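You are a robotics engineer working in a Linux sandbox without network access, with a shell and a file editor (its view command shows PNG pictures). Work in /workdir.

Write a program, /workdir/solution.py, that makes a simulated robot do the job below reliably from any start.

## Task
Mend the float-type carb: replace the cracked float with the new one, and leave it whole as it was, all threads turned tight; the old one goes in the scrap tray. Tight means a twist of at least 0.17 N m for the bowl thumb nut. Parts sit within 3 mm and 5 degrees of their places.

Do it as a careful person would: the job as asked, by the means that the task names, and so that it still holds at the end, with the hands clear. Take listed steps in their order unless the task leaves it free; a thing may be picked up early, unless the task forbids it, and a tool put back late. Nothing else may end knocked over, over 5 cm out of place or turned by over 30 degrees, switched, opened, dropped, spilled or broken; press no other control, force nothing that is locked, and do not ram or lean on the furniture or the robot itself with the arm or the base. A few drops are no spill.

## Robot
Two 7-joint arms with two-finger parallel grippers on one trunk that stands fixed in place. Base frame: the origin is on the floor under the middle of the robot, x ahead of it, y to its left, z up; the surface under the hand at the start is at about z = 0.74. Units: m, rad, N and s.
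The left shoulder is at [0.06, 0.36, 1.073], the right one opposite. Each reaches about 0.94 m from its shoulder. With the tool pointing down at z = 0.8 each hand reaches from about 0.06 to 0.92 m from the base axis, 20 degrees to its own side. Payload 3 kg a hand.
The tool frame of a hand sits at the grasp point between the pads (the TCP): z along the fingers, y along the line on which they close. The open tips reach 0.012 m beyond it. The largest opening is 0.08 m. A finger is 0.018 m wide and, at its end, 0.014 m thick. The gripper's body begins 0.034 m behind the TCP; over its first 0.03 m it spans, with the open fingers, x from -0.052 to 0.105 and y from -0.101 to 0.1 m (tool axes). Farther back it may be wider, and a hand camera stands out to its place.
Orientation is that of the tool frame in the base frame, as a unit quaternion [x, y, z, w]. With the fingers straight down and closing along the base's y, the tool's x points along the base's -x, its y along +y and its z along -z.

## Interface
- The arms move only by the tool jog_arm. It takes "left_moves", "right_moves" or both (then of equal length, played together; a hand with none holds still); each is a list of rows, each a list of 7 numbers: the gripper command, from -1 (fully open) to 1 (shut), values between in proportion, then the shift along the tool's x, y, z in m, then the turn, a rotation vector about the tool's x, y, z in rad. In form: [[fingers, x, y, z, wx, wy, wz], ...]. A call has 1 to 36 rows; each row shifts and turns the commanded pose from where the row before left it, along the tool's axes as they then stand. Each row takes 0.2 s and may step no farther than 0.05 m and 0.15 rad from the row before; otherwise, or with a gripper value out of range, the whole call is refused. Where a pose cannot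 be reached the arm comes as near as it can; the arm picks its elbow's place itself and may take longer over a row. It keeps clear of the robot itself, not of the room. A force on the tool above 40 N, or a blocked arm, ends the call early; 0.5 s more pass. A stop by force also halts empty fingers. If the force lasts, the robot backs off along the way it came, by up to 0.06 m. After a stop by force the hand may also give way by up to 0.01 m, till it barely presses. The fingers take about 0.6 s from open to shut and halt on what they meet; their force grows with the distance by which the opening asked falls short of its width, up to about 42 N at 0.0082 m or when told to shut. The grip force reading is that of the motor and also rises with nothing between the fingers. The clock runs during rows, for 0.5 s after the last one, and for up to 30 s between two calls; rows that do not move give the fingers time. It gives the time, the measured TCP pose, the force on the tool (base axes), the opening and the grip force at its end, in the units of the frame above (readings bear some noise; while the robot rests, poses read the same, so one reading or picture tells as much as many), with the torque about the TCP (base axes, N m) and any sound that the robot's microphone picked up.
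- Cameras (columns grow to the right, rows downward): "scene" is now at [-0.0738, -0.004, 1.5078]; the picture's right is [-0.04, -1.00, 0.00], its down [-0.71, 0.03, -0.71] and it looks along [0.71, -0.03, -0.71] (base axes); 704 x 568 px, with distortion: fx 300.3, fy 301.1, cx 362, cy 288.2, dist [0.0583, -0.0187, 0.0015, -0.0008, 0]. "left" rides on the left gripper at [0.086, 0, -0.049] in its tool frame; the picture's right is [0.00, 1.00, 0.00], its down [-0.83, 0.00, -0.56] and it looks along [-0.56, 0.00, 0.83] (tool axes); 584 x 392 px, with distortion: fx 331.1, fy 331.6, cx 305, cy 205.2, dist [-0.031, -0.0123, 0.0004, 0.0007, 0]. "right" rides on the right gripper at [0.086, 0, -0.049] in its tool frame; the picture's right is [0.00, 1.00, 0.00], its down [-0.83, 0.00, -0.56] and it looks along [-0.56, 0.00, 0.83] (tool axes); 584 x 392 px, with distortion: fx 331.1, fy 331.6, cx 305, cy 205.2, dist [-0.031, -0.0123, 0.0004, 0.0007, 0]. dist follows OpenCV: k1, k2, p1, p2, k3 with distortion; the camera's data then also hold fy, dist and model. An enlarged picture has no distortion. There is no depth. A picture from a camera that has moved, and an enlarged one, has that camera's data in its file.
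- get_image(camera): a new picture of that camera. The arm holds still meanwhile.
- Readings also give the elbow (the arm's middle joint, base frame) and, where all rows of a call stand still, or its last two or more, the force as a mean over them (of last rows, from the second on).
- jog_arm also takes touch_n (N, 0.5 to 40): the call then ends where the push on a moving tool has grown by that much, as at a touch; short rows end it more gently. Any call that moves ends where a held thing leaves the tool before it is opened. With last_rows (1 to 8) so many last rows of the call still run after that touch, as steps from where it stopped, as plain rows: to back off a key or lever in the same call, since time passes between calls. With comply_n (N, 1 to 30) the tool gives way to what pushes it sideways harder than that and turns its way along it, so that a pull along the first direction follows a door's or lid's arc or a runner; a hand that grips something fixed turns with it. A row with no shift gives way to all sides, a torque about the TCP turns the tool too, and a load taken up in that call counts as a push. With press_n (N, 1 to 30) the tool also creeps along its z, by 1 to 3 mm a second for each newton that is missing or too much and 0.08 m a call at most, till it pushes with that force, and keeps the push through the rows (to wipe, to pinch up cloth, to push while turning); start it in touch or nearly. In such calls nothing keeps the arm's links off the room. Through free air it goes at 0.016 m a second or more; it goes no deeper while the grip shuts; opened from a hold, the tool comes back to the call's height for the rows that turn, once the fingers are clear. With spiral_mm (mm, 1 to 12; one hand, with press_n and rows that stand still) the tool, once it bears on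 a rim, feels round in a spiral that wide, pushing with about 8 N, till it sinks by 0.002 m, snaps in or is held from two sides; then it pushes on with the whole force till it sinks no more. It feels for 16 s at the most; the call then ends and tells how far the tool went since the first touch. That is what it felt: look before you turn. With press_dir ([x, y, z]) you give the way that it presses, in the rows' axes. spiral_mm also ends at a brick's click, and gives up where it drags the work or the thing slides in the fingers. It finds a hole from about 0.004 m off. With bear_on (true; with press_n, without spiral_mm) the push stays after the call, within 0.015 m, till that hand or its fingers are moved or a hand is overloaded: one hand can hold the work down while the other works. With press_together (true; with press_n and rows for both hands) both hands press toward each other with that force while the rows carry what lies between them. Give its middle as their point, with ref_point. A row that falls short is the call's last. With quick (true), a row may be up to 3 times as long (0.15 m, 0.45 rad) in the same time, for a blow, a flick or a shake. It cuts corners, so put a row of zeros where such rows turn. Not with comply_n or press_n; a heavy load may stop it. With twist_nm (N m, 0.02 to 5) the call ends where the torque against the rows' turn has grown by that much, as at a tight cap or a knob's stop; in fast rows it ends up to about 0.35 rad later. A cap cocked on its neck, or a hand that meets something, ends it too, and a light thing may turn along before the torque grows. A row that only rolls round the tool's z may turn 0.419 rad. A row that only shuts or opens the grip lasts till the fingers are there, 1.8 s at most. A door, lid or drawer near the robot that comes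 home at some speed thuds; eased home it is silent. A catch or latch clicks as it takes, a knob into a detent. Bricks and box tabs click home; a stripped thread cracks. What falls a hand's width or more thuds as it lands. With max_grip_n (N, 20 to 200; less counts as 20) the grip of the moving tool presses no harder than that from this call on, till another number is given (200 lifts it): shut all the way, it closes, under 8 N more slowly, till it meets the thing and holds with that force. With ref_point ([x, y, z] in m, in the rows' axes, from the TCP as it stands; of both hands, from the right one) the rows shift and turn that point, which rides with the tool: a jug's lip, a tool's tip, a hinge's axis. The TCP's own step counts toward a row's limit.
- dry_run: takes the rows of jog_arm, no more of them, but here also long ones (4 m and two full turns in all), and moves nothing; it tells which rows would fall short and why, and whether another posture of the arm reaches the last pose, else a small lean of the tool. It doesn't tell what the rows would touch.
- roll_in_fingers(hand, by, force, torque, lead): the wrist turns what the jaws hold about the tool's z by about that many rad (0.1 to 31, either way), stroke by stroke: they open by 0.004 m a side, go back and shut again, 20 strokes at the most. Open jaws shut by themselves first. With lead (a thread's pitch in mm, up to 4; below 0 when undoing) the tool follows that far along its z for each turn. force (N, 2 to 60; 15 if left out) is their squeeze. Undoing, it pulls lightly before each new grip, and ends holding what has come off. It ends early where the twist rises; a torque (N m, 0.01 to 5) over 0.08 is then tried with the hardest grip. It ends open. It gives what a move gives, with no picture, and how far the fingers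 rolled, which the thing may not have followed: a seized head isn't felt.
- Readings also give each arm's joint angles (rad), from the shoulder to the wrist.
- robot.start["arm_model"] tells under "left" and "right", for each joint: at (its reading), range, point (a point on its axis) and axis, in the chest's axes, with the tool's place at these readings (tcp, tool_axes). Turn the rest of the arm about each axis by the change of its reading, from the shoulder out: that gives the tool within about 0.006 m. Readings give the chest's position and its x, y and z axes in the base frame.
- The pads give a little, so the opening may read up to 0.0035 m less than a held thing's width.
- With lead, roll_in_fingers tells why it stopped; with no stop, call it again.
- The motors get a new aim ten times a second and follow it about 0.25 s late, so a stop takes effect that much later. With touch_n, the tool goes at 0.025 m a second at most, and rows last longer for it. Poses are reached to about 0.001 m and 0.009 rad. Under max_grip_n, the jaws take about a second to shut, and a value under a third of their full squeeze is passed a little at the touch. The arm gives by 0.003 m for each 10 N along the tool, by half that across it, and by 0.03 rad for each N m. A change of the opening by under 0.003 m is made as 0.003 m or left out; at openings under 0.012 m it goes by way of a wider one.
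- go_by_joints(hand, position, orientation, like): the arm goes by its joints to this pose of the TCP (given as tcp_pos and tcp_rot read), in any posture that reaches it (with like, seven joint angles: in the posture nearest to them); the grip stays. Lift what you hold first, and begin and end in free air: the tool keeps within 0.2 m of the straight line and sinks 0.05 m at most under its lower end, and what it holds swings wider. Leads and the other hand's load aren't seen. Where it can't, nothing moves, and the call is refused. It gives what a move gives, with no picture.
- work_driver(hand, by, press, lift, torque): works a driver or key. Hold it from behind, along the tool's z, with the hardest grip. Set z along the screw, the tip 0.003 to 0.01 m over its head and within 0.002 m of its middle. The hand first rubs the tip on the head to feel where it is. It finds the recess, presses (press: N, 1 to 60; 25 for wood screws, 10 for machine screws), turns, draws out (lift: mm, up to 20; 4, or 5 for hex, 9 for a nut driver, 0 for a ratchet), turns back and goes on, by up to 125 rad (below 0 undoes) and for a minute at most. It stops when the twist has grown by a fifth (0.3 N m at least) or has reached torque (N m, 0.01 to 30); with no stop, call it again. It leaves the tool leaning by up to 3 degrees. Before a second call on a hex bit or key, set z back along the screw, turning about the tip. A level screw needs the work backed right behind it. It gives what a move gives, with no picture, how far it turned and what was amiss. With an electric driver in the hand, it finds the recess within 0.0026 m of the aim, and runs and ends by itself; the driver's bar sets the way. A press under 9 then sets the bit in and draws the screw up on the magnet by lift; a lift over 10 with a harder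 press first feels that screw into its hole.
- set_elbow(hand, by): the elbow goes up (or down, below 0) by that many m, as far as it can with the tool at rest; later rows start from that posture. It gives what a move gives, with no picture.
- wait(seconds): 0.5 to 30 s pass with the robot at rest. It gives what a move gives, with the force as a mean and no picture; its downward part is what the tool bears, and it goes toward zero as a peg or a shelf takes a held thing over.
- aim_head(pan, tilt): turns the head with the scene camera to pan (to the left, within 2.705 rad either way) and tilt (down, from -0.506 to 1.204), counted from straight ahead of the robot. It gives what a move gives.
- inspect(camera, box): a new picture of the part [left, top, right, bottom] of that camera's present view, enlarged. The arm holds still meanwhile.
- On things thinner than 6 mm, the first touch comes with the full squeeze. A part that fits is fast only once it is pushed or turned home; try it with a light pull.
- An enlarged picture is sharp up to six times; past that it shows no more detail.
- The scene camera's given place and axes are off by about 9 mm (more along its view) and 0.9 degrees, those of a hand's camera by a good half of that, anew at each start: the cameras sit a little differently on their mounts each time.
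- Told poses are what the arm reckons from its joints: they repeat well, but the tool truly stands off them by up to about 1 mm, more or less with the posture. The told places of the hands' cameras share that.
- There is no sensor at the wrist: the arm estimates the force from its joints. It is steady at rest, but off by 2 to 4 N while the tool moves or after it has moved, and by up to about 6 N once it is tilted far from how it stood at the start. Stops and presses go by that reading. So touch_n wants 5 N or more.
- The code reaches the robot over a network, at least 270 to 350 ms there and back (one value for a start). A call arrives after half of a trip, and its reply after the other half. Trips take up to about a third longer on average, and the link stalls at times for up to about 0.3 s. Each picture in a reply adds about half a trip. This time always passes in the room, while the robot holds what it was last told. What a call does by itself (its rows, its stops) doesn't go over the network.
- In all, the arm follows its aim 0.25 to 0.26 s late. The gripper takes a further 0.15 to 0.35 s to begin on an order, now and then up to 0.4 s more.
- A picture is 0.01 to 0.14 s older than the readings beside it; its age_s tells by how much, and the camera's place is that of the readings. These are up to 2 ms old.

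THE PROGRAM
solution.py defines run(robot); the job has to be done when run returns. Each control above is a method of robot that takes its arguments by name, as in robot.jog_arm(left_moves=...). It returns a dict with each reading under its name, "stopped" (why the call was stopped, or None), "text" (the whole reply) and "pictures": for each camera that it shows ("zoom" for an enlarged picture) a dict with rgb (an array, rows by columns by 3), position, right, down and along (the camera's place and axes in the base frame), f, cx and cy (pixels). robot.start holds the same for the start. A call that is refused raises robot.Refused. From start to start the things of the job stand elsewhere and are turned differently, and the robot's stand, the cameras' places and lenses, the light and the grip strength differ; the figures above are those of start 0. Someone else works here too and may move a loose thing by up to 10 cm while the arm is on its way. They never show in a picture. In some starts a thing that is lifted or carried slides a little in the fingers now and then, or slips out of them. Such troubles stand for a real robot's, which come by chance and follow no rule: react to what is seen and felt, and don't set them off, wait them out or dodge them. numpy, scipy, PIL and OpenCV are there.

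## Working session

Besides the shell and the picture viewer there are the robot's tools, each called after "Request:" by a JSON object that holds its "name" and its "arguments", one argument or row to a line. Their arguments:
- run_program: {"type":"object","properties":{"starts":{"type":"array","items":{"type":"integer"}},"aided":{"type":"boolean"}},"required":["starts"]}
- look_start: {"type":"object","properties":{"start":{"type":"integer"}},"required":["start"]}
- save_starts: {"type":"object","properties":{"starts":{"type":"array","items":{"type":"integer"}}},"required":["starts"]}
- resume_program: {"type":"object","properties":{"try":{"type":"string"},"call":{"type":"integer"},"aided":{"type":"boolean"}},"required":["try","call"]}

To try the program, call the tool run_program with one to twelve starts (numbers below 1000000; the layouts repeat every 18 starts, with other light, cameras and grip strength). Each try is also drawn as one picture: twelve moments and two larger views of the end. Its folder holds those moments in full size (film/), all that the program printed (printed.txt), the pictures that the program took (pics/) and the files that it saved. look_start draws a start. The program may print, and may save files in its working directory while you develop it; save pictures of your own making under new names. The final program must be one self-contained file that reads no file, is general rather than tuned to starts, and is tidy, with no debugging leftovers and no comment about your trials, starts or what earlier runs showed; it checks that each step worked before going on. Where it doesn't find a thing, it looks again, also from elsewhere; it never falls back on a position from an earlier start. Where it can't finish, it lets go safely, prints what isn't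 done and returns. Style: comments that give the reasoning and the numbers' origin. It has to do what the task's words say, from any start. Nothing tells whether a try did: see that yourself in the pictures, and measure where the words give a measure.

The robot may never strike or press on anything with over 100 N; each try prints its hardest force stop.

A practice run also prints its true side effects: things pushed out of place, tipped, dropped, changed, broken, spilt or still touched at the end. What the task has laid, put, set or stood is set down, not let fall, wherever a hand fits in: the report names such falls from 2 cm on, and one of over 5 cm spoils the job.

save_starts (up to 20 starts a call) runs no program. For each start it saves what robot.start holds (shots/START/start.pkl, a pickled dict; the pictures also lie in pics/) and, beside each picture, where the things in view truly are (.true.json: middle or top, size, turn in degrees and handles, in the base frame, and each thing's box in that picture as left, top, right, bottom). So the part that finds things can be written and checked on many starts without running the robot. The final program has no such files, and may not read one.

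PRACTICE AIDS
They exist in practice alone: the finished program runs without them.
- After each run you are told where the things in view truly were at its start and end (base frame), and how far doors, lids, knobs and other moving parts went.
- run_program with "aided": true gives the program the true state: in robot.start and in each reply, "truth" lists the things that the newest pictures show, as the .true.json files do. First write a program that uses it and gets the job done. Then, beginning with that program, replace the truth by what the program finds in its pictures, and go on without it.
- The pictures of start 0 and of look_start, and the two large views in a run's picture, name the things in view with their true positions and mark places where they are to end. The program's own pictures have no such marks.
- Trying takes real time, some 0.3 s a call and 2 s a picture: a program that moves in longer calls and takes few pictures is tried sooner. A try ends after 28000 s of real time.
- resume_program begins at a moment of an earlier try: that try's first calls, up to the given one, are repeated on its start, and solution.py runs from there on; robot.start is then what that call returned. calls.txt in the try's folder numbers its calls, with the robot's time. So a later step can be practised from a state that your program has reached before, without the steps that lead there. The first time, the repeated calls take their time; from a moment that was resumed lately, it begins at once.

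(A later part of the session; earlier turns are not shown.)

```bash
cd /workdir && cat build.sh lg.sh && sed -n 1,470p dev/main.py
```

```text
#!/bin/bash
cat dev/main.py dev/debug.py > solution.py; python -c "import ast;ast.parse(open('solution.py').read())"
#!/bin/bash
# high-level log of a run
grep -vE '^ *[0-9]+ +[0-9.]+ +\. ' $1/log.txt | sed 's/   */ /g; s/ \[0.[0-9]s\]//; s/lean=\[ *-\?0\. *-\?0\. *\]//; s/float64//g' | cut -c1-${2:-200}
"""Replaces the cracked float of a float-type carb."""
from dataclasses import dataclass
from typing import Callable, Optional

import cv2
import numpy as np
from scipy.optimize import least_squares
from scipy.spatial.transform import Rotation as Rot

MM = 0.001
UP = np.array([0.0, 0.0, 1.0])
DOWN = Rot.from_quat([0, 1, 0, 0])

TIP = 0.0123
TRAVEL = 0.16
STUD_TIP = 0.108
PITCH = 0.001
PLATE = (-0.042, 0.047, 0.0613, 0.006)
TRAY_SIDE, TRAY_RIM, TRAY_FLOOR = 0.098, 0.028, 0.004


class Stuck(Exception):
    """A step that cannot be finished."""


def ramp(value, zero, one):
    return np.clip((value - zero) / (one - zero), 0, 1)


def wrap(angle):
    return (angle + np.pi) % (2 * np.pi) - np.pi


def about_z(angle):
    return Rot.from_rotvec(np.multiply.outer(angle, UP))


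def orientation(yaw, tilt=0.0):
    return about_z(yaw) * DOWN * Rot.from_rotvec([0, tilt, 0])


def at(xy, z):
    xy = np.asarray(xy, float)[..., :2]
    return np.concatenate([xy, np.full(xy.shape[:-1] + (1,), z)], -1)


def apart(a, b):
    return np.linalg.norm(np.asarray(a)[..., :2] - np.asarray(b)[..., :2], axis=-1)


def grid(centre, half, step):
    a = np.arange(-half, half + step / 2, step)
    return np.stack(np.meshgrid(centre[0] + a, centre[1] + a, indexing='ij'), -1)


def circle(radius, count=36):
    a = np.linspace(0, 2 * np.pi, count, endpoint=False)
    return radius * np.c_[np.cos(a), np.sin(a), 0 * a]


def polyline(corners, step):
    """Points along a chain of straight edges, and the edges' directions there."""
    points, tangents = [], []
    for a, b in zip(np.array(corners[:-1], float), np.array(corners[1:], float)):
        length = np.linalg.norm(b - a)
        points.append(np.linspace(a, b, int(length / step) + 2))
        tangents.append(np.tile((b - a) / length, (len(points[-1]), 1)))
    return np.concatenate(points), np.concatenate(tangents)


def rectangle(x0, x1, half_y, z):
    return [(x0, -half_y, z), (x1, -half_y, z), (x1, half_y, z), (x0, half_y, z), (x0, -half_y, z)]


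# ---------------------------------------------------------------- the parts

def is_white(light, red, yellow):
    return ramp(red + yellow, -0.08, -0.22) * ramp(red, 0.1, 0.0)


def is_red(light, red, yellow):
    return ramp(red, 0.25, 0.45) * ramp(yellow - red, 0.0, -0.3)


def is_brass(light, red, yellow):
    return ramp(yellow, 0.15, 0.35) * ramp(red, 0.6, 0.45)


def is_shiny_brass(light, red, yellow):
    return np.maximum(is_brass(light, red, yellow), ramp(light, 0.2, 0.4) * ramp(yellow - red, -0.05, 0.05))


def is_brown(light, red, yellow):
    return ramp(red, 0.0, 0.1) * ramp(red, 0.7, 0.5) * ramp(yellow, 0.8, 0.6)


SMOOTH, SHARP, FAINT = 0, 1, 2


@dataclass(eq=False)
class Part:
    name: str
    profile: np.ndarray
    rings: tuple
    colour: Callable
    width: float
    grip: float
    seat: float
    guided: float
    pos: Optional[np.ndarray] = None
    notch: float = 0.0

    def __post_init__(self):
        self.profile = np.array(self.profile) * [MM, MM, 1]
        self.rings = np.array(self.rings) * MM
        self.radius, self.height = self.profile[:, :2].max(0)

    def outline(self, eye):
        """Points and directions of the edges that an eye sees; all in the part's own frame."""
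        run = np.diff(self.profile[:, :2], axis=0)
        normals = np.r_[[[0, -1]], run[:, ::-1] * [1, -1], [[-1, 0]]]
        points, tangents = [], []
        for i, (r, z, kind) in enumerate(self.profile):
            out = circle(1, max(40, int(2 * np.pi * r / (1.2 * MM))))
            ring = r * out + z * UP
            a, b = (((eye - ring) * (n[0] * out + n[1] * UP)).sum(1) > 0 for n in normals[i:i + 2])
            seen = ((a | b) if kind == SHARP else (a ^ b)) & (kind != FAINT)
            points.append(ring[seen])
            tangents.append(np.cross(UP, out[seen]))
        (r, low, _), high = self.profile[0], self.profile[1, 1]
        for side in (-1, 1):
            angle = np.arctan2(eye[1], eye[0]) + side * np.arccos(min(r / np.hypot(*eye[:2]), 1))
            flank = polyline([(r, 0, low), (r, 0, high)], 1.2 * MM)
            points.append(about_z(angle).apply(flank[0]))
            tangents.append(flank[1])
        return np.concatenate(points), np.concatenate(tangents)


def make_parts():
    nut = Part('thumb nut', [(11.6, 4, SHARP), (11.6, 14, SHARP), (3.2, 14, SHARP)],
               ((11.6, 14), (3.2, 14)), is_shiny_brass, 0.0232, 0.0135, 0.100, STUD_TIP)
    washer = Part('fibre washer', [(10, 0, SHARP), (10, 4, SHARP), (3.3, 4, SHARP)],
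                  ((10, 4), (3.3, 4)), is_red, 0.0187, TIP, 0.096, STUD_TIP)
    bowl = Part('float bowl', [(26.6, 0, SHARP), (26.6, 31, SMOOTH), (26.1, 33, SMOOTH), (24.6, 34.5, SMOOTH),
                               (22.6, 35, SMOOTH), (6, 35, FAINT), (6, 38, FAINT), (3.4, 38, SHARP)],
                ((26.4, 32), (3.4, 38)), is_shiny_brass, 0.0529, 0.030, 0.058, STUD_TIP - 0.035)
    old, new = (Part(name, [(19.8, 1.5, SMOOTH), (19.8, 17.5, SMOOTH), (18.3, 19, SMOOTH), (8, 19, FAINT),
                            (6.5, 17.5, SHARP)],
                     ((19.3, 18), (6.5, 17.5)), colour, 0.0387, 0.020, 0.062, 0.095)
                for name, colour in (('cracked float', is_brown), ('new float', is_white)))
    return nut, washer, bowl, old, new


# ---------------------------------------------------------------- seeing

class View:
    """A picture with the geometry of its camera."""

    def __init__(self, picture, tool=Rot.identity(), mount=np.zeros(6), wood=None):
        self.picture, self.tool, self.wood = picture, tool, wood
        self.image = picture['rgb'].astype(np.float32)
        self.focal = np.array([picture['f'], picture.get('fy', picture['f'])])
        self.remount(mount)

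    def remount(self, mount):
        """Corrects the told camera pose by a shift and a turn, both in the tool's axes."""
        told = np.array([self.picture[key] for key in ('right', 'down', 'along')]).T
        self.eye = self.picture['position'] + self.tool.apply(mount[:3])
        self.axes = Rot.from_rotvec(self.tool.apply(mount[3:])).as_matrix() @ told

    def local(self, points):
        return (points - self.eye) @ self.axes

    def scale(self, point):
        """Pixels per metre at a point."""
        return self.focal[0] / max(self.local(point)[2], 0.03)

    def project(self, points):
        local = self.local(points)
        x, y = (np.clip(local[..., i] / np.maximum(local[..., 2], MM), -1.6, 1.6) for i in (0, 1))
        k1, k2, p1, p2, k3 = self.picture.get('dist', [0] * 5)
        rr = x * x + y * y
        k = 1 + rr * (k1 + rr * (k2 + rr * k3))
        bent = np.stack([x * k + 2 * p1 * x * y + p2 * (rr + 2 * x * x),
                         y * k + 2 * p2 * x * y + p1 * (rr + 2 * y * y)], -1)
        return bent * self.focal + [self.picture['cx'], self.picture['cy']]

    def inside(self, pixels, margin=2):
        return ((pixels > margin) & (pixels < np.array(self.image.shape[1::-1]) - 1 - margin)).all(-1)

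    def sample(self, pixels, image=None):
        return cv2.remap(self.image if image is None else image, pixels.astype(np.float32), None,
                         cv2.INTER_LINEAR, borderMode=cv2.BORDER_REPLICATE)

    def normals(self, points, tangents):
        """The pixels of edge points, and the edges' normals in the picture."""
        pixels = self.project(points)
        along = self.project(points + 0.1 * MM * tangents) - pixels
        return pixels, along[:, ::-1] * [-1, 1] / (np.linalg.norm(along, axis=1, keepdims=True) + 1e-9)

    def learn_wood(self, around):
        pixels = self.project(at(grid(around, 0.25, 0.005), around[2]))
        self.wood = np.median(np.log(self.sample(pixels) + 8)[self.inside(pixels)], axis=0)

    def colours(self, points):
        """Lightness, redness and yellowness at a 2-D array of points, against those of the bench."""
        r, g, b = np.moveaxis(np.log(self.sample(self.project(points)) + 8) - self.wood, -1, 0)
        return (r + g + b) / 3, r - g, g - b


def ring_mean(field, inner, outer, step):
    """The mean of a map over a ring round each of its cells."""
    reach = np.linalg.norm(grid((0, 0), int(outer / step) * step, step), axis=-1)
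    kernel = (reach >= inner) & (reach <= outer)
    return cv2.filter2D(field.astype(np.float32), -1, kernel / kernel.sum(), borderType=cv2.BORDER_CONSTANT)


def ring_match(view, cells, z, radius, step):
    """For each cell of a level grid: how well the picture's edges run along a circle round it (up to 1)."""
    pixels = view.project(at(cells, z))
    seen = view.inside(pixels)
    if not seen.any():
        return np.zeros(seen.shape)
    gx, gy = np.gradient(cv2.GaussianBlur(view.sample(pixels), (0, 0), 1.0), axis=(0, 1))
    power = (gx * gx + gy * gy).sum(-1)
    edge = ((gx + 1j * gy) ** 2).sum(-1) / (power + 4 * np.median(power[seen]) + 1) * seen
    offset = grid((0, 0), int(radius / step) + 2, 1) @ [1, 1j]
    kernel = np.maximum(0, 1 - abs(abs(offset) - radius / step))
    kernel = kernel / kernel.sum() * np.exp(2j * np.angle(offset))
    return sum(cv2.filter2D(f(edge).astype(np.float32), -1, f(kernel), borderType=cv2.BORDER_CONSTANT)
               for f in (np.real, np.imag))


def peaks(score, cells, count, spacing):
    score = score.copy()
    for _ in range(count):
        best = np.unravel_index(score.argmax(), score.shape)
        yield score[best], cells[best]
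        score[apart(cells, cells[best]) < spacing] = -1


@dataclass
class Sighting:
    pos: np.ndarray
    lean: np.ndarray
    edges: float
    colour: float


def fit(view, part, pos, spread, reach=1.2 * MM):
    """Draws the part's outline onto the picture's edges."""
    top = part.height * UP
    points, tangents = part.outline(view.eye - pos)
    scale = view.scale(pos + top)
    image = cv2.GaussianBlur(view.image, (0, 0), max(0.7, 0.12 * MM * scale))
    prior = np.array(spread, float) ** -2

    def placed(pose, local):
        return pos + pose[:3] + top + Rot.from_rotvec([*pose[3:], 0]).apply(local - top)

    pose, row = np.zeros(5), np.arange(len(points))
    for span in (reach, 0.6 * reach, 0.5 * MM, 0.4 * MM):
        pixels, normals = view.normals(placed(pose, points), tangents)
        slope = np.stack([((view.project(placed(pose + 1e-5 * e, points)) - pixels) * normals).sum(1) / 1e-5
                          for e in np.eye(5)], 1)
        window = max(span * scale, 2.0)
        steps = np.arange(-np.ceil(window) - 1, np.ceil(window) + 1.1, 0.5)
        strips = view.sample(pixels[:, None] + steps[:, None] * normals[:, None], image)
        edge = np.linalg.norm(np.gradient(strips, 0.5, axis=1), axis=2)
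        middle = edge[:, 1:-1]
        merit = (middle >= edge[:, :-2]) * (middle > edge[:, 2:]) * np.sqrt(middle) \
            * np.exp(-0.5 * (steps[1:-1] / window) ** 2)
        best = merit.argmax(1) + 1
        before, peak, after = (edge[row, best + i] for i in (-1, 0, 1))
        offset = steps[best] + 0.25 * (before - after) / np.minimum(before - 2 * peak + after, -1e-6)
        seen = view.inside(pixels)
        trust = seen * (merit.max(1) > 0) * peak ** 2 / (peak ** 2 + 9)
        change = np.zeros(5)
        for tolerance in np.geomspace(window, max(0.7, 0.15 * MM * scale), 6):
            weight = trust / (1 + ((offset - slope @ change) / tolerance) ** 2) ** 2 / 9
            change = np.linalg.solve(slope.T @ (weight[:, None] * slope) + np.diag(prior),
                                     slope.T @ (weight * offset) - prior * pose)
        pose = pose + change
    close = abs(offset - slope @ change) < max(1.0, 0.3 * MM * scale)
    face = placed(pose, circle(0.7 * part.radius) + top)
    shown = view.inside(view.project(face))
    colour = (part.colour(*view.colours(face[None]))[0] * shown).sum() / max(shown.sum(), 1)
    return Sighting(placed(pose, np.zeros(3)), pose[3:], (trust * close).sum() / max(seen.sum(), len(seen) / 2), colour)


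FIXED = 1e-5
STANDING = (3 * MM, 3 * MM, FIXED, FIXED, FIXED)
UPRIGHT = (3 * MM, 3 * MM, 3 * MM, FIXED, FIXED)
HELD = (2 * MM, 2 * MM, 2 * MM, 0.03, 0.03)


def convincing(sighting):
    return sighting.edges > 0.4 and sighting.colour > 0.4


def locate(view, part, around, radius, slack=0.0, allowed=None):
    """The part, standing upright within a radius of a place, and within the slack of its height."""
    step = 0.5 * MM if radius < 0.05 else MM
    cells = grid(around, radius + part.radius, step)
    mask = apart(cells, around) <= radius
    if allowed is not None:
        mask &= allowed(cells)
    guesses = []
    for z in around[2] + np.arange(-slack, slack + MM, 3 * MM):
        score = np.mean([ring_match(view, cells, z + height, r, step) for r, height in part.rings], 0) * mask
        guesses += [(value, at(xy, z)) for value, xy in peaks(score, cells, 5, 0.005) if value > 0.25]
    sightings = (fit(view, part, guess, UPRIGHT if slack else STANDING)
                 for _, guess in sorted(guesses, key=lambda g: -g[0])[:6])
    return max(filter(convincing, sightings), key=lambda s: s.edges, default=None)


def best_turn(view, origin, corners, blur, degrees=range(360)):
    """The turn about the vertical at which a chain of edges matches the picture best."""
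    points, tangents = polyline(corners, 0.001)
    image = cv2.GaussianBlur(view.image, (0, 0), max(0.8, blur * view.scale(origin)))
    angles, scores = np.radians(degrees), []
    for angle in angles:
        turn = about_z(angle)
        pixels, normals = view.normals(origin + turn.apply(points), turn.apply(tangents))
        ahead, behind = view.sample(np.stack([pixels + normals, pixels - normals]), image)
        scores.append((np.sqrt(np.linalg.norm(ahead - behind, axis=1)) * view.inside(pixels)).mean())
    return angles[np.argmax(scores)]


def notch_direction(view, part, pos):
    z = part.height
    return best_turn(view, pos, [(0.018, -0.0048, z), (0.013, -0.0048, z), (0.013, 0.0048, z), (0.018, 0.0048, z)], 0.3 * MM)


def find_carbs(view, around, half):
    """Places that look like the carb, best first: a brass bowl over a black plate amid bare wood."""
    step = 0.002
    cells = grid(around, half + 0.1, step)
    light, red, yellow = view.colours(at(cells, around[2]))
    seen = view.inside(view.project(at(cells, around[2])))
    plate = ramp(light, -0.4, -0.7) * ramp(red, 0.25, 0.1) * seen
    wood = ramp(abs(red), 0.15, 0.08) * ramp(abs(yellow), 0.25, 0.15) * ramp(light, -0.7, -0.4) * seen
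    bowl = is_brass(*view.colours(at(cells, around[2] + 0.08)))
    score = (ring_mean(plate, 0.03, 0.055, step) * ring_mean(wood, 0.08, 0.1, step)
             * ring_mean(bowl, 0, 0.025, step) * (apart(cells, around) < half))
    return [at(xy, around[2]) for value, xy in peaks(score, cells, 3, 0.08) if value > 0.03]


def find_tray(view, around, half):
    """Middle and turn of the red square tray that is nearest to a place."""
    step = 0.002
    cells = grid(around, half, step)
    rim = at(cells, around[2] + TRAY_RIM)
    seen = view.inside(view.project(rim))
    red = ((is_red(*view.colours(rim)) > 0.5) & seen).astype(np.uint8)
    red = cv2.morphologyEx(red, cv2.MORPH_OPEN, np.ones((2, 2)))
    found = []
    for contour in cv2.findContours(red, cv2.RETR_EXTERNAL, cv2.CHAIN_APPROX_NONE)[0]:
        corners = cells[contour[:, 0, 1], contour[:, 0, 0]].astype(np.float32)
        middle, sides, degrees = cv2.minAreaRect(corners)
        if 0.085 < min(sides) and max(sides) < 0.14 and cv2.contourArea(corners) > 0.6 * TRAY_SIDE ** 2:
            found.append((at(middle, around[2]), np.radians(degrees)))
    return min(found, key=lambda tray: apart(tray[0], around), default=None)


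def bare_room(view, cells, z, step):
    """For each cell: how far bare bench reaches round it."""
    points = at(cells, z)
    light, red, yellow = (cv2.GaussianBlur(c, (0, 0), 1.0) for c in view.colours(points))
    bare = ((np.hypot(*np.gradient(light)) < 0.05) & (abs(red) < 0.15) & (abs(yellow) < 0.25) & (light > -0.8)
            & view.inside(view.project(points)))
    return cv2.distanceTransform(np.pad(bare, 1).astype(np.uint8), cv2.DIST_L2, 5)[1:-1, 1:-1] * step


def stereo(a, b, table):
    """Points that stand above the bench, from two pictures taken side by side."""
    base = np.linalg.norm(b.eye - a.eye)
    right = (b.eye - a.eye) / base
    down = np.cross(a.axes[:, 2], right)
    down /= np.linalg.norm(down)
    focal = a.focal[0]
    u, v = np.meshgrid(np.arange(-430, 300) / focal, np.arange(-205, 190) / focal)
    rays = u[..., None] * right + v[..., None] * down + np.cross(right, down)
    pixels = a.project(a.eye + rays)
    pair = a.sample(pixels).astype(np.uint8), b.sample(b.project(b.eye + rays)).astype(np.uint8)
    matcher = cv2.StereoSGBM_create(16, 112, 7, P1=1200, P2=4800, disp12MaxDiff=1, uniquenessRatio=10,
                                    speckleWindowSize=120, speckleRange=2, mode=cv2.STEREO_SGBM_MODE_HH)
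    shift = matcher.compute(*pair) / 16
    points = a.eye + rays * (focal * base / np.maximum(shift, 1))[..., None]
    grey = cv2.GaussianBlur(pair[0].astype(np.float32).mean(2), (0, 0), 1.0)
    across, along = (cv2.blur(abs(g), (7, 7)) for g in np.gradient(grey))
    good = (shift > 16) & a.inside(pixels) & b.inside(b.project(points)) & (along > 0.25 * across)
    points = points[good]
    if not len(points):
        return points
    counts, levels = np.histogram(points[:, 2] - table, np.arange(-0.02, 0.021, 0.002))
    points[:, 2] -= levels[counts.argmax()] + 0.001
    points = points[(points[:, 2] > table + 0.018) & (points[:, 2] < table + 0.2)]
    boxes, counts = np.unique(np.round(points / 0.006), axis=0, return_counts=True)
    return boxes[counts >= 8] * 0.006


# ---------------------------------------------------------------- moving

def clearance(points, pos, rot, opening):
    """The least distance from the points to the hand, on its way in along the fingers."""
    x, y, z = rot.inv().apply(points[apart(points, pos) < 0.25] - pos).T
    jaw = opening / 2
    boxes = ((-0.009, 0.009, jaw, jaw + 0.015, TIP), (-0.012, 0.012, jaw, jaw + 0.027, -0.004),
             (-0.028, 0.028, -1, 0.102, -0.034), (-0.052, 0, -1, 0.016, -0.043),
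             (0.072, 0.108, -1, 0.014, -0.048), (0, 0.108, -1, 0.014, -0.066), (-0.05, 0.05, -1, 0.05, -0.11))
    least = 1.0
    for x0, x1, y0, y1, front in boxes:
        gap = np.stack([np.maximum(x0 - x, x - x1), np.maximum(y0 - abs(y), abs(y) - y1), z - front])
        distance = np.linalg.norm(np.maximum(gap, 0), axis=0) + np.minimum(gap.max(0), 0)
        least = distance.min(initial=least)
    return least


class Hand:
    """One arm with its gripper and camera."""

    def __init__(self, robot, name):
        self.robot, self.name = robot, name
        self.side = 1 if name == 'left' else -1
        self.reading = start = robot.start
        self.shoulder = np.add(start['chest position'], start['arm_model'][name]['point'][0])
        self.yaws = sorted((1.0 * self.side, -3.8 * self.side))
        self.aim = (self.yaw, 0.0)
        self.fingers = -1.0
        self.mount, self.calibrated, self.wood = np.zeros(6), False, None
        self.lens = dict(start['pictures'][name])
        self.lens['position'] = self.lens['position'] - self.pos
        self.lens_rot = self.rot

    @property
    def pos(self):
        return np.array(self.reading[self.name + '_tcp_pos'])

    @property
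    def rot(self):
        return Rot.from_quat(self.reading[self.name + '_tcp_rot'])

    @property
    def yaw(self):
        x, y, _ = self.rot.apply([0, 1, 0])
        middle = np.mean(self.yaws)
        return middle + wrap(np.arctan2(-x, y) - middle)

    @property
    def width(self):
        return self.reading[self.name + '_gripper_width']

    def within_turn(self, yaw):
        """The same direction as a yaw that the wrist can take, or None."""
        yaw = np.mean(self.yaws) + wrap(yaw - np.mean(self.yaws))
        return yaw if self.yaws[0] - 0.3 <= yaw <= self.yaws[1] + 0.3 else None

    def reaches(self, pos, rot=DOWN):
        axis = rot.apply(UP)
        wrist = pos - 0.207 * axis - self.shoulder
        along = wrist @ axis
        return np.hypot(along, np.linalg.norm(wrist - along * axis) - 0.088) < 0.712

    def nearest(self, pos):
        pos = np.array(pos)
        while not self.reaches(pos) and apart(pos, self.shoulder) > 0.5:
            pos[:2] += 0.005 * (self.shoulder - pos)[:2] / apart(pos, self.shoulder)
        return pos
```

```bash
cd /workdir && sed -n 470,1000p dev/main.py
```

```text
    def play(self, rows, **options):
        """Plays rows of shift and turn; False if they were stopped."""
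        rows = [[self.fingers, *map(float, row)] for row in rows]
        for first in range(0, len(rows), 36):
            self.reading = self.robot.jog_arm(**{self.name + '_moves': rows[first:first + 36]}, **options)
            if self.reading['stopped']:
                return False
        return True

    def go(self, pos, yaw=None, tilt=0.0, pace=0.04, **options):
        if yaw is not None:
            self.aim = (yaw, tilt)
        swing = self.aim[0] - self.yaw
        upright = about_z(-self.yaw) * self.rot
        lean = (upright.inv() * orientation(0.0, self.aim[1])).as_rotvec()
        way = pos - self.pos
        count = int(max(np.linalg.norm(way) / pace, (abs(swing) + np.linalg.norm(lean)) / 0.145)) + 1
        share = np.linspace(0, 1, count + 1)
        rots = about_z(self.yaw + share * swing) * upright * Rot.from_rotvec(np.outer(share, lean))
        back = rots[:-1].inv()
        return self.play(np.c_[back.apply(way / count), (back * rots[1:]).as_rotvec()], **options)

    def feel_to(self, pos):
        """Goes there unless something is in the way."""
        for _ in range(2):
            if self.go(pos, touch_n=8) or np.linalg.norm(self.pos - pos) < MM:
                return True
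        return False

    def touch_down(self, depth, force=6):
        return not self.go(self.pos - depth * UP, pace=1.2 * MM, touch_n=force)

    def settle(self, pos):
        for _ in range(6):
            if apart(self.pos, pos) < 0.25 * MM and abs(self.pos[2] - pos[2]) < 0.7 * MM:
                break
            self.go(pos)

    def rise(self, z):
        """Backs out along the fingers."""
        axis = orientation(*self.aim).apply(UP)
        if self.pos[2] < z - 0.003:
            self.go(self.pos + axis * (z - self.pos[2]) / axis[2])

    def set_opening(self, opening):
        self.fingers = float(np.clip(1 - opening / 0.04, -1, 1))

    def jaws(self, opening, **options):
        self.set_opening(opening)
        self.play(np.zeros((2, 6)), **options)

    def holds(self, part):
        return abs(self.width - part.width) < 0.002

    def roll(self, angle, pitch=0.0, pace=0.4, **options):
        """Turns clockwise about the fingers' axis, following a thread of that pitch."""
        count = int(np.ceil(abs(angle) / pace - 1e-6)) or 1
        done = self.play([[0, 0, pitch * angle / count / (2 * np.pi), 0, 0, angle / count]] * count, **options)
        self.aim = (self.yaw, 0.0)
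        return done

    def look(self, point=None, half=None):
        """The camera's whole picture, or an enlarged square round a point."""
        if point is None:
            picture = self.robot.get_image(camera=self.name)['pictures'][self.name]
        else:
            turn = self.rot * self.lens_rot.inv()
            lens = {**self.lens, **{key: turn.apply(self.lens[key]) for key in ('position', 'right', 'down', 'along')}}
            lens['position'] = lens['position'] + self.pos
            whole = View(lens, self.rot, self.mount)
            size = np.array(whole.image.shape[1::-1])
            reach = np.clip(half * whole.scale(point), 50, 130) * np.array([size[0] / size[1], 1])
            middle = np.clip(whole.project(point), reach, size - reach)
            box = [int(v) for v in (*(middle - reach), *(middle + reach))]
            picture = self.robot.inspect(camera=self.name, box=box)['pictures']['zoom']
        return View(picture, self.rot, self.mount, self.wood)


# ---------------------------------------------------------------- the job

@dataclass
class Hold:
    """How a part sits in the fingers."""
    offset: np.ndarray
    seen: np.ndarray
    lean: np.ndarray
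    edges: float
    notch: float


CALIBRATION = ((0, 0, 0, 0.1), (0.5, 0, 0, 0.1), (1, 0, 0, 0.13), (1, 0.05, 0.05, 0.035), (1, 0.05, -0.05, 0.035),
               (1, 0, 0, 0.024), (0.5, 0, 0, 0.024), (0, 0, 0, 0.024))


def solve_mount(sights, top):
    """The camera's true mount, and the true place of a point seen from several poses."""
    def misfit(x):
        errors = [x[:3] / 0.008, x[3:6] / 0.01]
        for view, seen in sights:
            view.remount(x[:6])
            due = view.local(at(x[6:], top[2]))
            errors.append([*(due[:2] - seen[:2] * due[2] / seen[2]) / (0.15 * MM), (due[2] - seen[2]) / (0.03 * due[2])])
        return np.concatenate(errors)

    result = least_squares(misfit, np.r_[np.zeros(6), top[:2]], x_scale=MM, loss='soft_l1')
    return result.x[:6], at(result.x[6:], top[2]), abs(result.fun[6:]).max()


class Job:
    def __init__(self, robot):
        self.robot = robot
        self.hands = [Hand(robot, 'right'), Hand(robot, 'left')]
        self.parts = self.nut, self.washer, self.bowl, self.old, self.new = make_parts()
        self.table = 0.74
        self.hand = self.worker = self.carb = self.facing = self.tray = self.hold = None
        self.surveys = []

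    # ------------------------------------------------ getting about

    def travel(self, pos, yaw=0.0, tilt=0.0):
        hand, level = self.hand, self.table + TRAVEL
        hand.rise(level)
        if pos[2] < level - 0.003 and apart(hand.pos, pos) > 0.003:
            hand.go(at(pos, level), yaw, tilt)
        if not hand.go(pos, yaw, tilt):
            raise Stuck('the arm was blocked on its way')

    def rest(self, hand):
        hand.rise(self.table + TRAVEL + 0.1)
        hand.go(np.array([0.42, 0.46 * hand.side, self.table + 0.34]), 0.0)

    def use(self, hand):
        if hand is not self.hand:
            if self.hand:
                self.rest(self.hand)
            self.hand = hand
        return hand

    def look_from(self, pos, yaw=0.0):
        hand = self.hand
        self.travel(hand.nearest(pos), hand.within_turn(yaw))
        view = hand.look()
        if hand.wood is None:
            view.learn_wood(at(pos, self.table))
            hand.wood = view.wood
        return view

    def on_carb(self, part):
        return part.pos is not None and apart(part.pos, self.carb) < 0.008

    def in_tray(self, pos):
        return self.tray is not None and abs(about_z(-self.tray[1]).apply(pos - self.tray[0])[:2]).max() < 0.04

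    def floor(self, pos):
        x, y, _ = about_z(-self.facing).apply(pos - self.carb)
        on_plate = PLATE[0] < x < PLATE[1] and abs(y) < PLATE[2]
        return self.table + (PLATE[3] if on_plate else TRAY_FLOOR if self.in_tray(pos) else 0)

    def seat(self, part):
        return self.carb + part.seat * UP

    # ------------------------------------------------ learning the place

    def find_carb(self):
        for hand in self.hands:
            self.rest(hand)
        front = np.array([0.62, 0.0, self.table])
        for pan in (0.0, 0.4, -0.4):
            self.robot.aim_head(pan=pan, tilt=0.85)
            view = View(self.robot.inspect(camera='scene', box=[182, 150, 542, 440])['pictures']['zoom'])
            view.learn_wood(front)
            tray = find_tray(view, front, 0.45)
            for guess in find_carbs(view, front, 0.35):
                self.use(min(self.hands, key=lambda hand: apart(hand.shoulder, guess)
                             + (0.04 if tray and apart(hand.shoulder, tray[0]) > 0.76 else 0)))
                for near in find_carbs(self.look_from(guess + [-0.06, 0, 0.26]), guess, 0.08)[:1]:
                    self.nut.pos = near + self.nut.seat * UP
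                    sights = self.calibrate(self.nut)
                    if sights:
                        self.worker, self.tray = self.hand, tray
                        return sights
        raise Stuck('the carb was not found')

    def calibrate(self, part):
        hand, sights = self.hand, []
        top = part.pos + part.height * UP
        hand.set_opening(0.08)
        for half_turns, *offset in CALIBRATION:
            yaw = -hand.side * np.pi * half_turns
            pos = top - orientation(yaw).apply(offset)
            pos[2] = max(pos[2], self.table + 0.135)
            hand.go(hand.nearest(pos), yaw)
            view = hand.look(top, 0.045 if len(sights) < 3 else part.radius + 0.015)
            sighting = locate(view, part, top - part.height * UP, 0.035, slack=0.018)
            if sighting:
                sights.append((view, view.local(sighting.pos + part.height * UP)))
                hand.mount, top, worst = solve_mount(sights, top)
            elif not sights:
                break
        hand.calibrated = len(sights) >= len(CALIBRATION) - 1 and worst < 5
        if not hand.calibrated:
            hand.mount = np.zeros(6)
            return None
        part.pos = top - part.height * UP
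        return sights

    def measure_carb(self):
        sights, hand, nut = self.find_carb(), self.hand, self.nut
        hand.jaws(0)
        hand.go(nut.pos + (nut.height + TIP + 0.007) * UP)
        if not hand.touch_down(0.025):
            raise Stuck('the thumb nut was not felt where it was seen')
        hand.mount, top, _ = solve_mount(sights, at(nut.pos, hand.pos[2] - TIP))
        self.table = top[2] - nut.height - nut.seat
        self.carb = at(top, self.table)
        for part in (nut, self.washer, self.bowl, self.old):
            part.pos = self.seat(part)
        hand.set_opening(0.08)
        view = self.look_from(self.carb + [-0.02, 0, 0.24])
        self.facing = best_turn(view, self.carb, rectangle(*PLATE), 1.5 * MM, range(90, 270))

    def viewpoints(self, last):
        """Places to look from, the likeliest first."""
        if last is not None:
            yield at(last, self.table + TRAVEL), 0.0
        for x, y, yaw in ((-0.1, 0, 0), (-0.06, 0.16, 0), (-0.06, -0.16, 0), (-0.03, 0, np.pi),
                          (-0.28, 0.15, 0), (-0.28, -0.15, 0), (-0.15, 0.36, 0), (-0.15, -0.36, 0)):
            yield self.carb + [x, y, 0.26], yaw

    def find_tray(self):
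        last = self.tray[0] if self.tray else None
        for pos, yaw in self.viewpoints(last):
            tray = find_tray(self.look_from(pos + [-0.02, 0, 0.02], yaw), at(pos, self.table), 0.3)
            if tray:
                self.tray = tray
                if apart(self.hand.pos, self.hand.nearest(at(tray[0], self.hand.pos[2]))) < 0.05:
                    return
                return self.find_tray()
        raise Stuck('the scrap tray was not found')

    def spot(self, view, part):
        """The part's place, if this picture shows it on the stud or lying about."""
        if part.pos is not None and view.inside(view.project(self.carb + STUD_TIP * UP), 15):
            on_axis = [fit(view, part, self.carb + z * UP, (0.4 * MM, 0.4 * MM, MM, 0.03, 0.03))
                       for z in np.arange(part.seat, max(part.guided, part.seat + 0.02) + 0.003, 0.002)]
            best = max(on_axis, key=lambda s: s.edges * s.colour)
            if best.edges > 0.5 and best.colour > 0.5:
                return best.pos

        def unhidden(cells):
            share = (0.085 - part.height) / (view.eye[2] - self.table - part.height)
            return (apart(cells + share * (view.eye[:2] - cells), self.carb) > 0.02) & (apart(cells, self.carb) > 0.02)

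        middle = view.eye + view.axes[:, 2] * (self.table - view.eye[2]) / view.axes[2, 2]
        sighting = locate(view, part, at(middle, self.table), 0.27, allowed=unhidden)
        if sighting is None:
            return None
        top = sighting.pos + part.height * UP
        raised = self.floor(sighting.pos) - self.table
        return sighting.pos + (view.eye - top) * raised / (view.eye - top)[2]

    def find(self, part):
        for pos, yaw in self.viewpoints(part.pos):
            found = self.spot(self.look_from(pos, yaw), part)
            if found is not None:
                part.pos = found
                return
        raise Stuck(f'the {part.name} was not found')

    def known_shapes(self, without):
        """Points on the carb, the tray and the parts."""
        body = [polyline(rectangle(-0.034, 0.034, 0.029, z), 0.004)[0] for z in (0.02, 0.04, 0.056)]
        body += [polyline([(0, -0.043, 0.045), (0, 0.036, 0.045)], 0.004)[0], circle(0.029) + 0.06 * UP,
                 polyline([(0, 0, 0.06), (0, 0, STUD_TIP)], 0.004)[0], polyline([(-0.02, 0, 0.06), (-0.02, 0, 0.078)], 0.004)[0]]
        shapes = [self.carb + about_z(self.facing).apply(np.concatenate(body))]
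        if self.tray:
            half = TRAY_SIDE / 2
            shapes += [self.tray[0] + about_z(self.tray[1]).apply(polyline(rectangle(-half, half, half, z), 0.004)[0])
                       for z in (TRAY_RIM / 2, TRAY_RIM)]
        shapes += [part.pos + circle(part.radius) + z * UP for part in self.parts
                   if part is not without and part.pos is not None for z in (part.height / 2, part.height)]
        return np.concatenate(shapes)

    def obstacles(self, around, without):
        """Points on all that stands near a place."""
        cloud = next((cloud for place, cloud in self.surveys if apart(place, around) < 0.1), None)
        if cloud is None:
            pos = self.hand.nearest(at(around, self.table + 0.24) + [-0.04, -0.02 * self.hand.side, 0])
            views = [self.look_from(pos + [0, 0.04 * self.hand.side * i, 0]) for i in (0, 1)]
            cloud = stereo(*views[::self.hand.side], self.table)
            known = [(self.carb, 0.06)] + [(p.pos, p.radius + 0.012) for p in self.parts if p.pos is not None]
            for middle, radius in known + ([(self.tray[0], 0.08)] if self.tray else []):
                cloud = cloud[apart(cloud, middle) > radius]
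            self.surveys.append((around, cloud))
        return np.concatenate([cloud, self.known_shapes(without)])

    # ------------------------------------------------ taking and leaving parts

    def grasp_height(self, part, tilt):
        return part.grip - TIP + TIP * np.cos(tilt) + 0.009 * abs(np.sin(tilt))

    def mounting_yaw(self, notch):
        """The worker's yaw that brings a notch, at that angle from the hand's yaw, over the key."""
        return self.worker.within_turn(self.facing + np.pi - notch)

    def choose_grasp(self, part, to_carb, shunned):
        points, options = self.obstacles(part.pos, part), []
        for hand in self.hands:
            for tilt in (0.0, 0.35, -0.35, 0.7):
                pos = part.pos + self.grasp_height(part, tilt) * UP
                for yaw in np.radians(np.arange(-220, 221, 10)):
                    rot = orientation(yaw, tilt)
                    if not hand.yaws[0] <= yaw <= hand.yaws[1] or not hand.reaches(pos, rot):
                        continue
                    room = clearance(points, pos, rot, part.width + 0.014)
                    cost = 0.02 * abs(yaw) + 2 * abs(tilt) + np.interp(room, [-0.02, 0, 0.004, 0.02], [20, 3, 0.8, 0])
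                    cost += 0.2 * (hand is not self.hand)
                    cost += 5 * sum(h is hand and t == tilt and abs(wrap(y - yaw)) < 0.3 for h, y, t in shunned)
                    if to_carb:
                        cost += 0.5 * (not self.fit_to_mount(hand, part, yaw, tilt))
                    elif part is self.old and self.tray:
                        cost += 0.5 * (not hand.reaches(self.tray[0] + 0.025 * UP))
                    options.append((cost, room, hand, yaw, tilt))
        if not options:
            raise Stuck(f'the {part.name} is out of reach')
        return min(options, key=lambda option: option[0])[2:]

    def fit_to_mount(self, hand, part, yaw, tilt):
        notch = part.notch - yaw
        return hand is self.worker and tilt == 0 and (
            part is not self.new or abs(np.sin(notch)) < 0.75 and self.mounting_yaw(notch) is not None)

    def look_closely(self, part):
        view = self.hand.look(part.pos + part.height * UP, part.radius + 0.015)
        sighting = locate(view, part, part.pos, 0.012)
        if sighting and part is self.new:
            part.notch = notch_direction(view, part, sighting.pos)
        return sighting

    def look_in_hand(self, part, offset):
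        hand = self.hand
        foot = hand.pos + hand.rot.apply(offset)
        sighting = fit(hand.look(foot + 0.5 * part.height * UP, part.radius + 0.008), part, foot, HELD)
        back = hand.rot.inv()
        return back.apply(sighting.pos - hand.pos), back.apply([*sighting.lean, 0]), sighting.edges

    def close_on(self, part):
        hand = self.hand
        hand.jaws(0, max_grip_n=42)
        if not hand.holds(part):
            hand.jaws(part.width + 0.014)
            return False
        offset = hand.rot.inv().apply(part.pos - hand.pos) * [1, 0, 1]
        self.hold = Hold(offset, *self.look_in_hand(part, offset), part.notch - hand.yaw)
        return True

    def take(self, part, to_carb, shunned):
        """Picks a part up from where it lies."""
        if part is self.new:
            self.travel(self.hand.nearest(at(part.pos, self.table + TRAVEL)))
            self.look_closely(part)
        grasp = hand, yaw, tilt = self.choose_grasp(part, to_carb, shunned)
        self.use(hand)
        if not hand.calibrated:
            self.find(part)
            self.calibrate(part)
            return False
        axis, above = orientation(yaw, tilt).apply(UP), self.grasp_height(part, tilt) * UP
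        hand.set_opening(part.width + 0.014)
        self.travel(part.pos + above + axis * (self.table + TRAVEL - (part.pos + above)[2]) / axis[2], yaw, tilt)
        sighting = self.look_closely(part)
        if sighting is None:
            return False
        part.pos = sighting.pos
        pos = part.pos + above
        clear = hand.feel_to(pos - axis * (part.height - part.grip + TIP + 0.012))
        if clear:
            sighting = locate(hand.look(part.pos + part.height * UP, part.radius + 0.015), part, part.pos, 0.012)
            if sighting is None or apart(sighting.pos, part.pos) > 0.002:
                return False
            clear = hand.feel_to(pos - 0.003 * axis)
        if not clear:
            shunned.append(grasp)
            return False
        if part is self.washer:
            hand.touch_down(0.006)
            hand.go(hand.pos + 0.001 * UP)
        else:
            hand.go(pos)
        return self.close_on(part)

    def take_off(self, part):
        """Lifts a part off the stud."""
        hand = self.use(self.worker)
        pos = at(self.carb, part.pos[2] + part.grip)
        hand.set_opening(part.width + 0.014)
        self.travel(at(pos, self.table + TRAVEL), hand.yaws[0] if part is self.nut else 0.0)
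        if not hand.feel_to(pos + 0.002 * UP):
            return False
        hand.settle(pos)
        if not self.close_on(part) or part is self.nut and not self.unscrew():
            return False
        if not hand.go(at(pos, self.table + STUD_TIP + part.grip + 0.006), touch_n=15):
            hand.jaws(part.width + 0.014)
            return False
        return True

    def still_holding(self, part):
        if not self.hand.holds(part):
            self.hand.set_opening(0.06)
        return self.hand.holds(part)

    def set_down(self, part, place, yaw, points=None):
        """Lowers the held part onto a level place and lets go if it stands there."""
        hand, tilt = self.hand, self.hand.aim[1]
        pos = place - orientation(yaw, tilt).apply(self.hold.offset)
        axis = orientation(yaw, tilt).apply(UP)
        self.travel(pos + axis * (self.table + TRAVEL - pos[2]) / axis[2], yaw, tilt)
        if not self.still_holding(part):
            part.pos = place
            return True
        hand.feel_to(pos - 0.008 * axis)
        touched = hand.touch_down(0.013)
        error = hand.pos[2] - pos[2]
        if hand.holds(part) and not (touched and -0.003 < error < 0.008):
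            return False
        part.pos = place
        hand.jaws(part.width + 0.008)
        return True

    def park(self, part):
        hand = self.hand
        for x, y in ((-0.14, 0), (-0.22, 0.1), (-0.22, -0.1), (-0.14, 0), (-0.26, 0)):
            wanted = self.carb + [x, y, 0]
            self.travel(at(wanted, self.table + TRAVEL) + [-0.03, 0, 0.02], 0.0, hand.aim[1])
            if not self.still_holding(part):
                part.pos = wanted
                return
            cells = grid(wanted, 0.16, 0.002)
            room = bare_room(hand.look(), cells, self.table, 0.002)
            places = at(cells[::4, ::4][room[::4, ::4] > part.radius + 0.022], self.table)
            points = self.obstacles(wanted, part)
            for place in places[np.argsort(apart(places, wanted))]:
                pos = place + part.grip * UP
                if (all(h.reaches(pos) for h in self.hands)
                        and clearance(points, pos, orientation(0.0, hand.aim[1]), part.width + 0.014) > 0.015):
                    if self.set_down(part, place, 0.0):
                        return
                    break
        raise Stuck(f'no free place was found for the {part.name}')

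    def scrap(self, part):
        hand = self.hand
        for _ in range(3):
            self.find_tray()
            place = self.tray[0] + TRAY_FLOOR * UP
            pos = place + part.grip * UP
            if not self.still_holding(part):
                part.pos = hand.pos
                return
            if not hand.reaches(pos):
                break
            points = self.obstacles(place, part)
            yaw = max(np.arange(*hand.yaws, 0.1), key=lambda y: min(
                clearance(points, pos, orientation(y), part.width + 0.008), 0.012) - 0.001 * abs(y))
            if self.set_down(part, place, yaw):
                return
        self.park(part)

    def put_on(self, part):
        """Lowers the held part over the stud to its seat."""
        hand, hold = self.hand, self.hold
        yaw = self.mounting_yaw(hold.notch) if part is self.new else hand.yaws[1] if part is self.nut else 0.0
        offset = np.array([hold.offset[0], hold.seen[1], hold.offset[2]])

        def over(height):
            return self.carb + height * UP - orientation(yaw).apply(offset)

        self.travel(over(STUD_TIP + 0.015), yaw)
        if not self.still_holding(part):
            part.pos = self.seat(part)
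            return
        seen, lean, edges = self.look_in_hand(part, hold.offset)
        if np.linalg.norm(seen - hold.seen) > 1.0 * MM or edges < 0.6 * hold.edges:
            return self.park(part)
        hand.feel_to(over(part.guided + 0.003))
        hand.settle(over(part.guided + 0.003))
        goal = over(STUD_TIP - 0.002 if part is self.nut else part.seat)[2]
        for attempt in range(3):
            hand.touch_down(hand.pos[2] - goal + 0.004, 8)
            if hand.pos[2] < goal + 0.0012 or not hand.holds(part):
                break
            hand.play(np.zeros((2, 6)), press_n=8, spiral_mm=2.5)
        else:
            hand.go(at(hand.pos, over(STUD_TIP + 0.006)[2]), touch_n=15)
            return self.park(part)
        part.pos = self.seat(part)
        if part is self.nut:
            self.screw_on()
        hand.jaws(part.width + 0.01)

    # ------------------------------------------------ the thread

    def comes_away(self):
        """Pulls lightly at the held nut; True if it follows."""
        hand = self.hand
        before = hand.pos[2]
        hand.play([[0, 0, -0.002, 0, 0, 0]] * 2)
        free = hand.pos[2] - before > 0.0015
        if not free:
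            hand.play([[0, 0, 0.004, 0, 0, 0]])
        return free

    def grip_anew(self, yaw, z):
        hand = self.hand
        hand.jaws(self.nut.width + 0.011)
        hand.roll(hand.yaw - yaw)
        hand.settle(at(self.carb, z))
        hand.jaws(0)
        return hand.holds(self.nut)

    def unscrew(self):
        hand, nut = self.hand, self.nut
        low, high = hand.yaws
        for stroke in range(12):
            if stroke and not self.grip_anew(low, nut.pos[2] + nut.grip):
                break
            before = hand.yaw
            hand.roll(before - high, PITCH)
            nut.pos = nut.pos + PITCH * (hand.yaw - before) / (2 * np.pi) * UP
```

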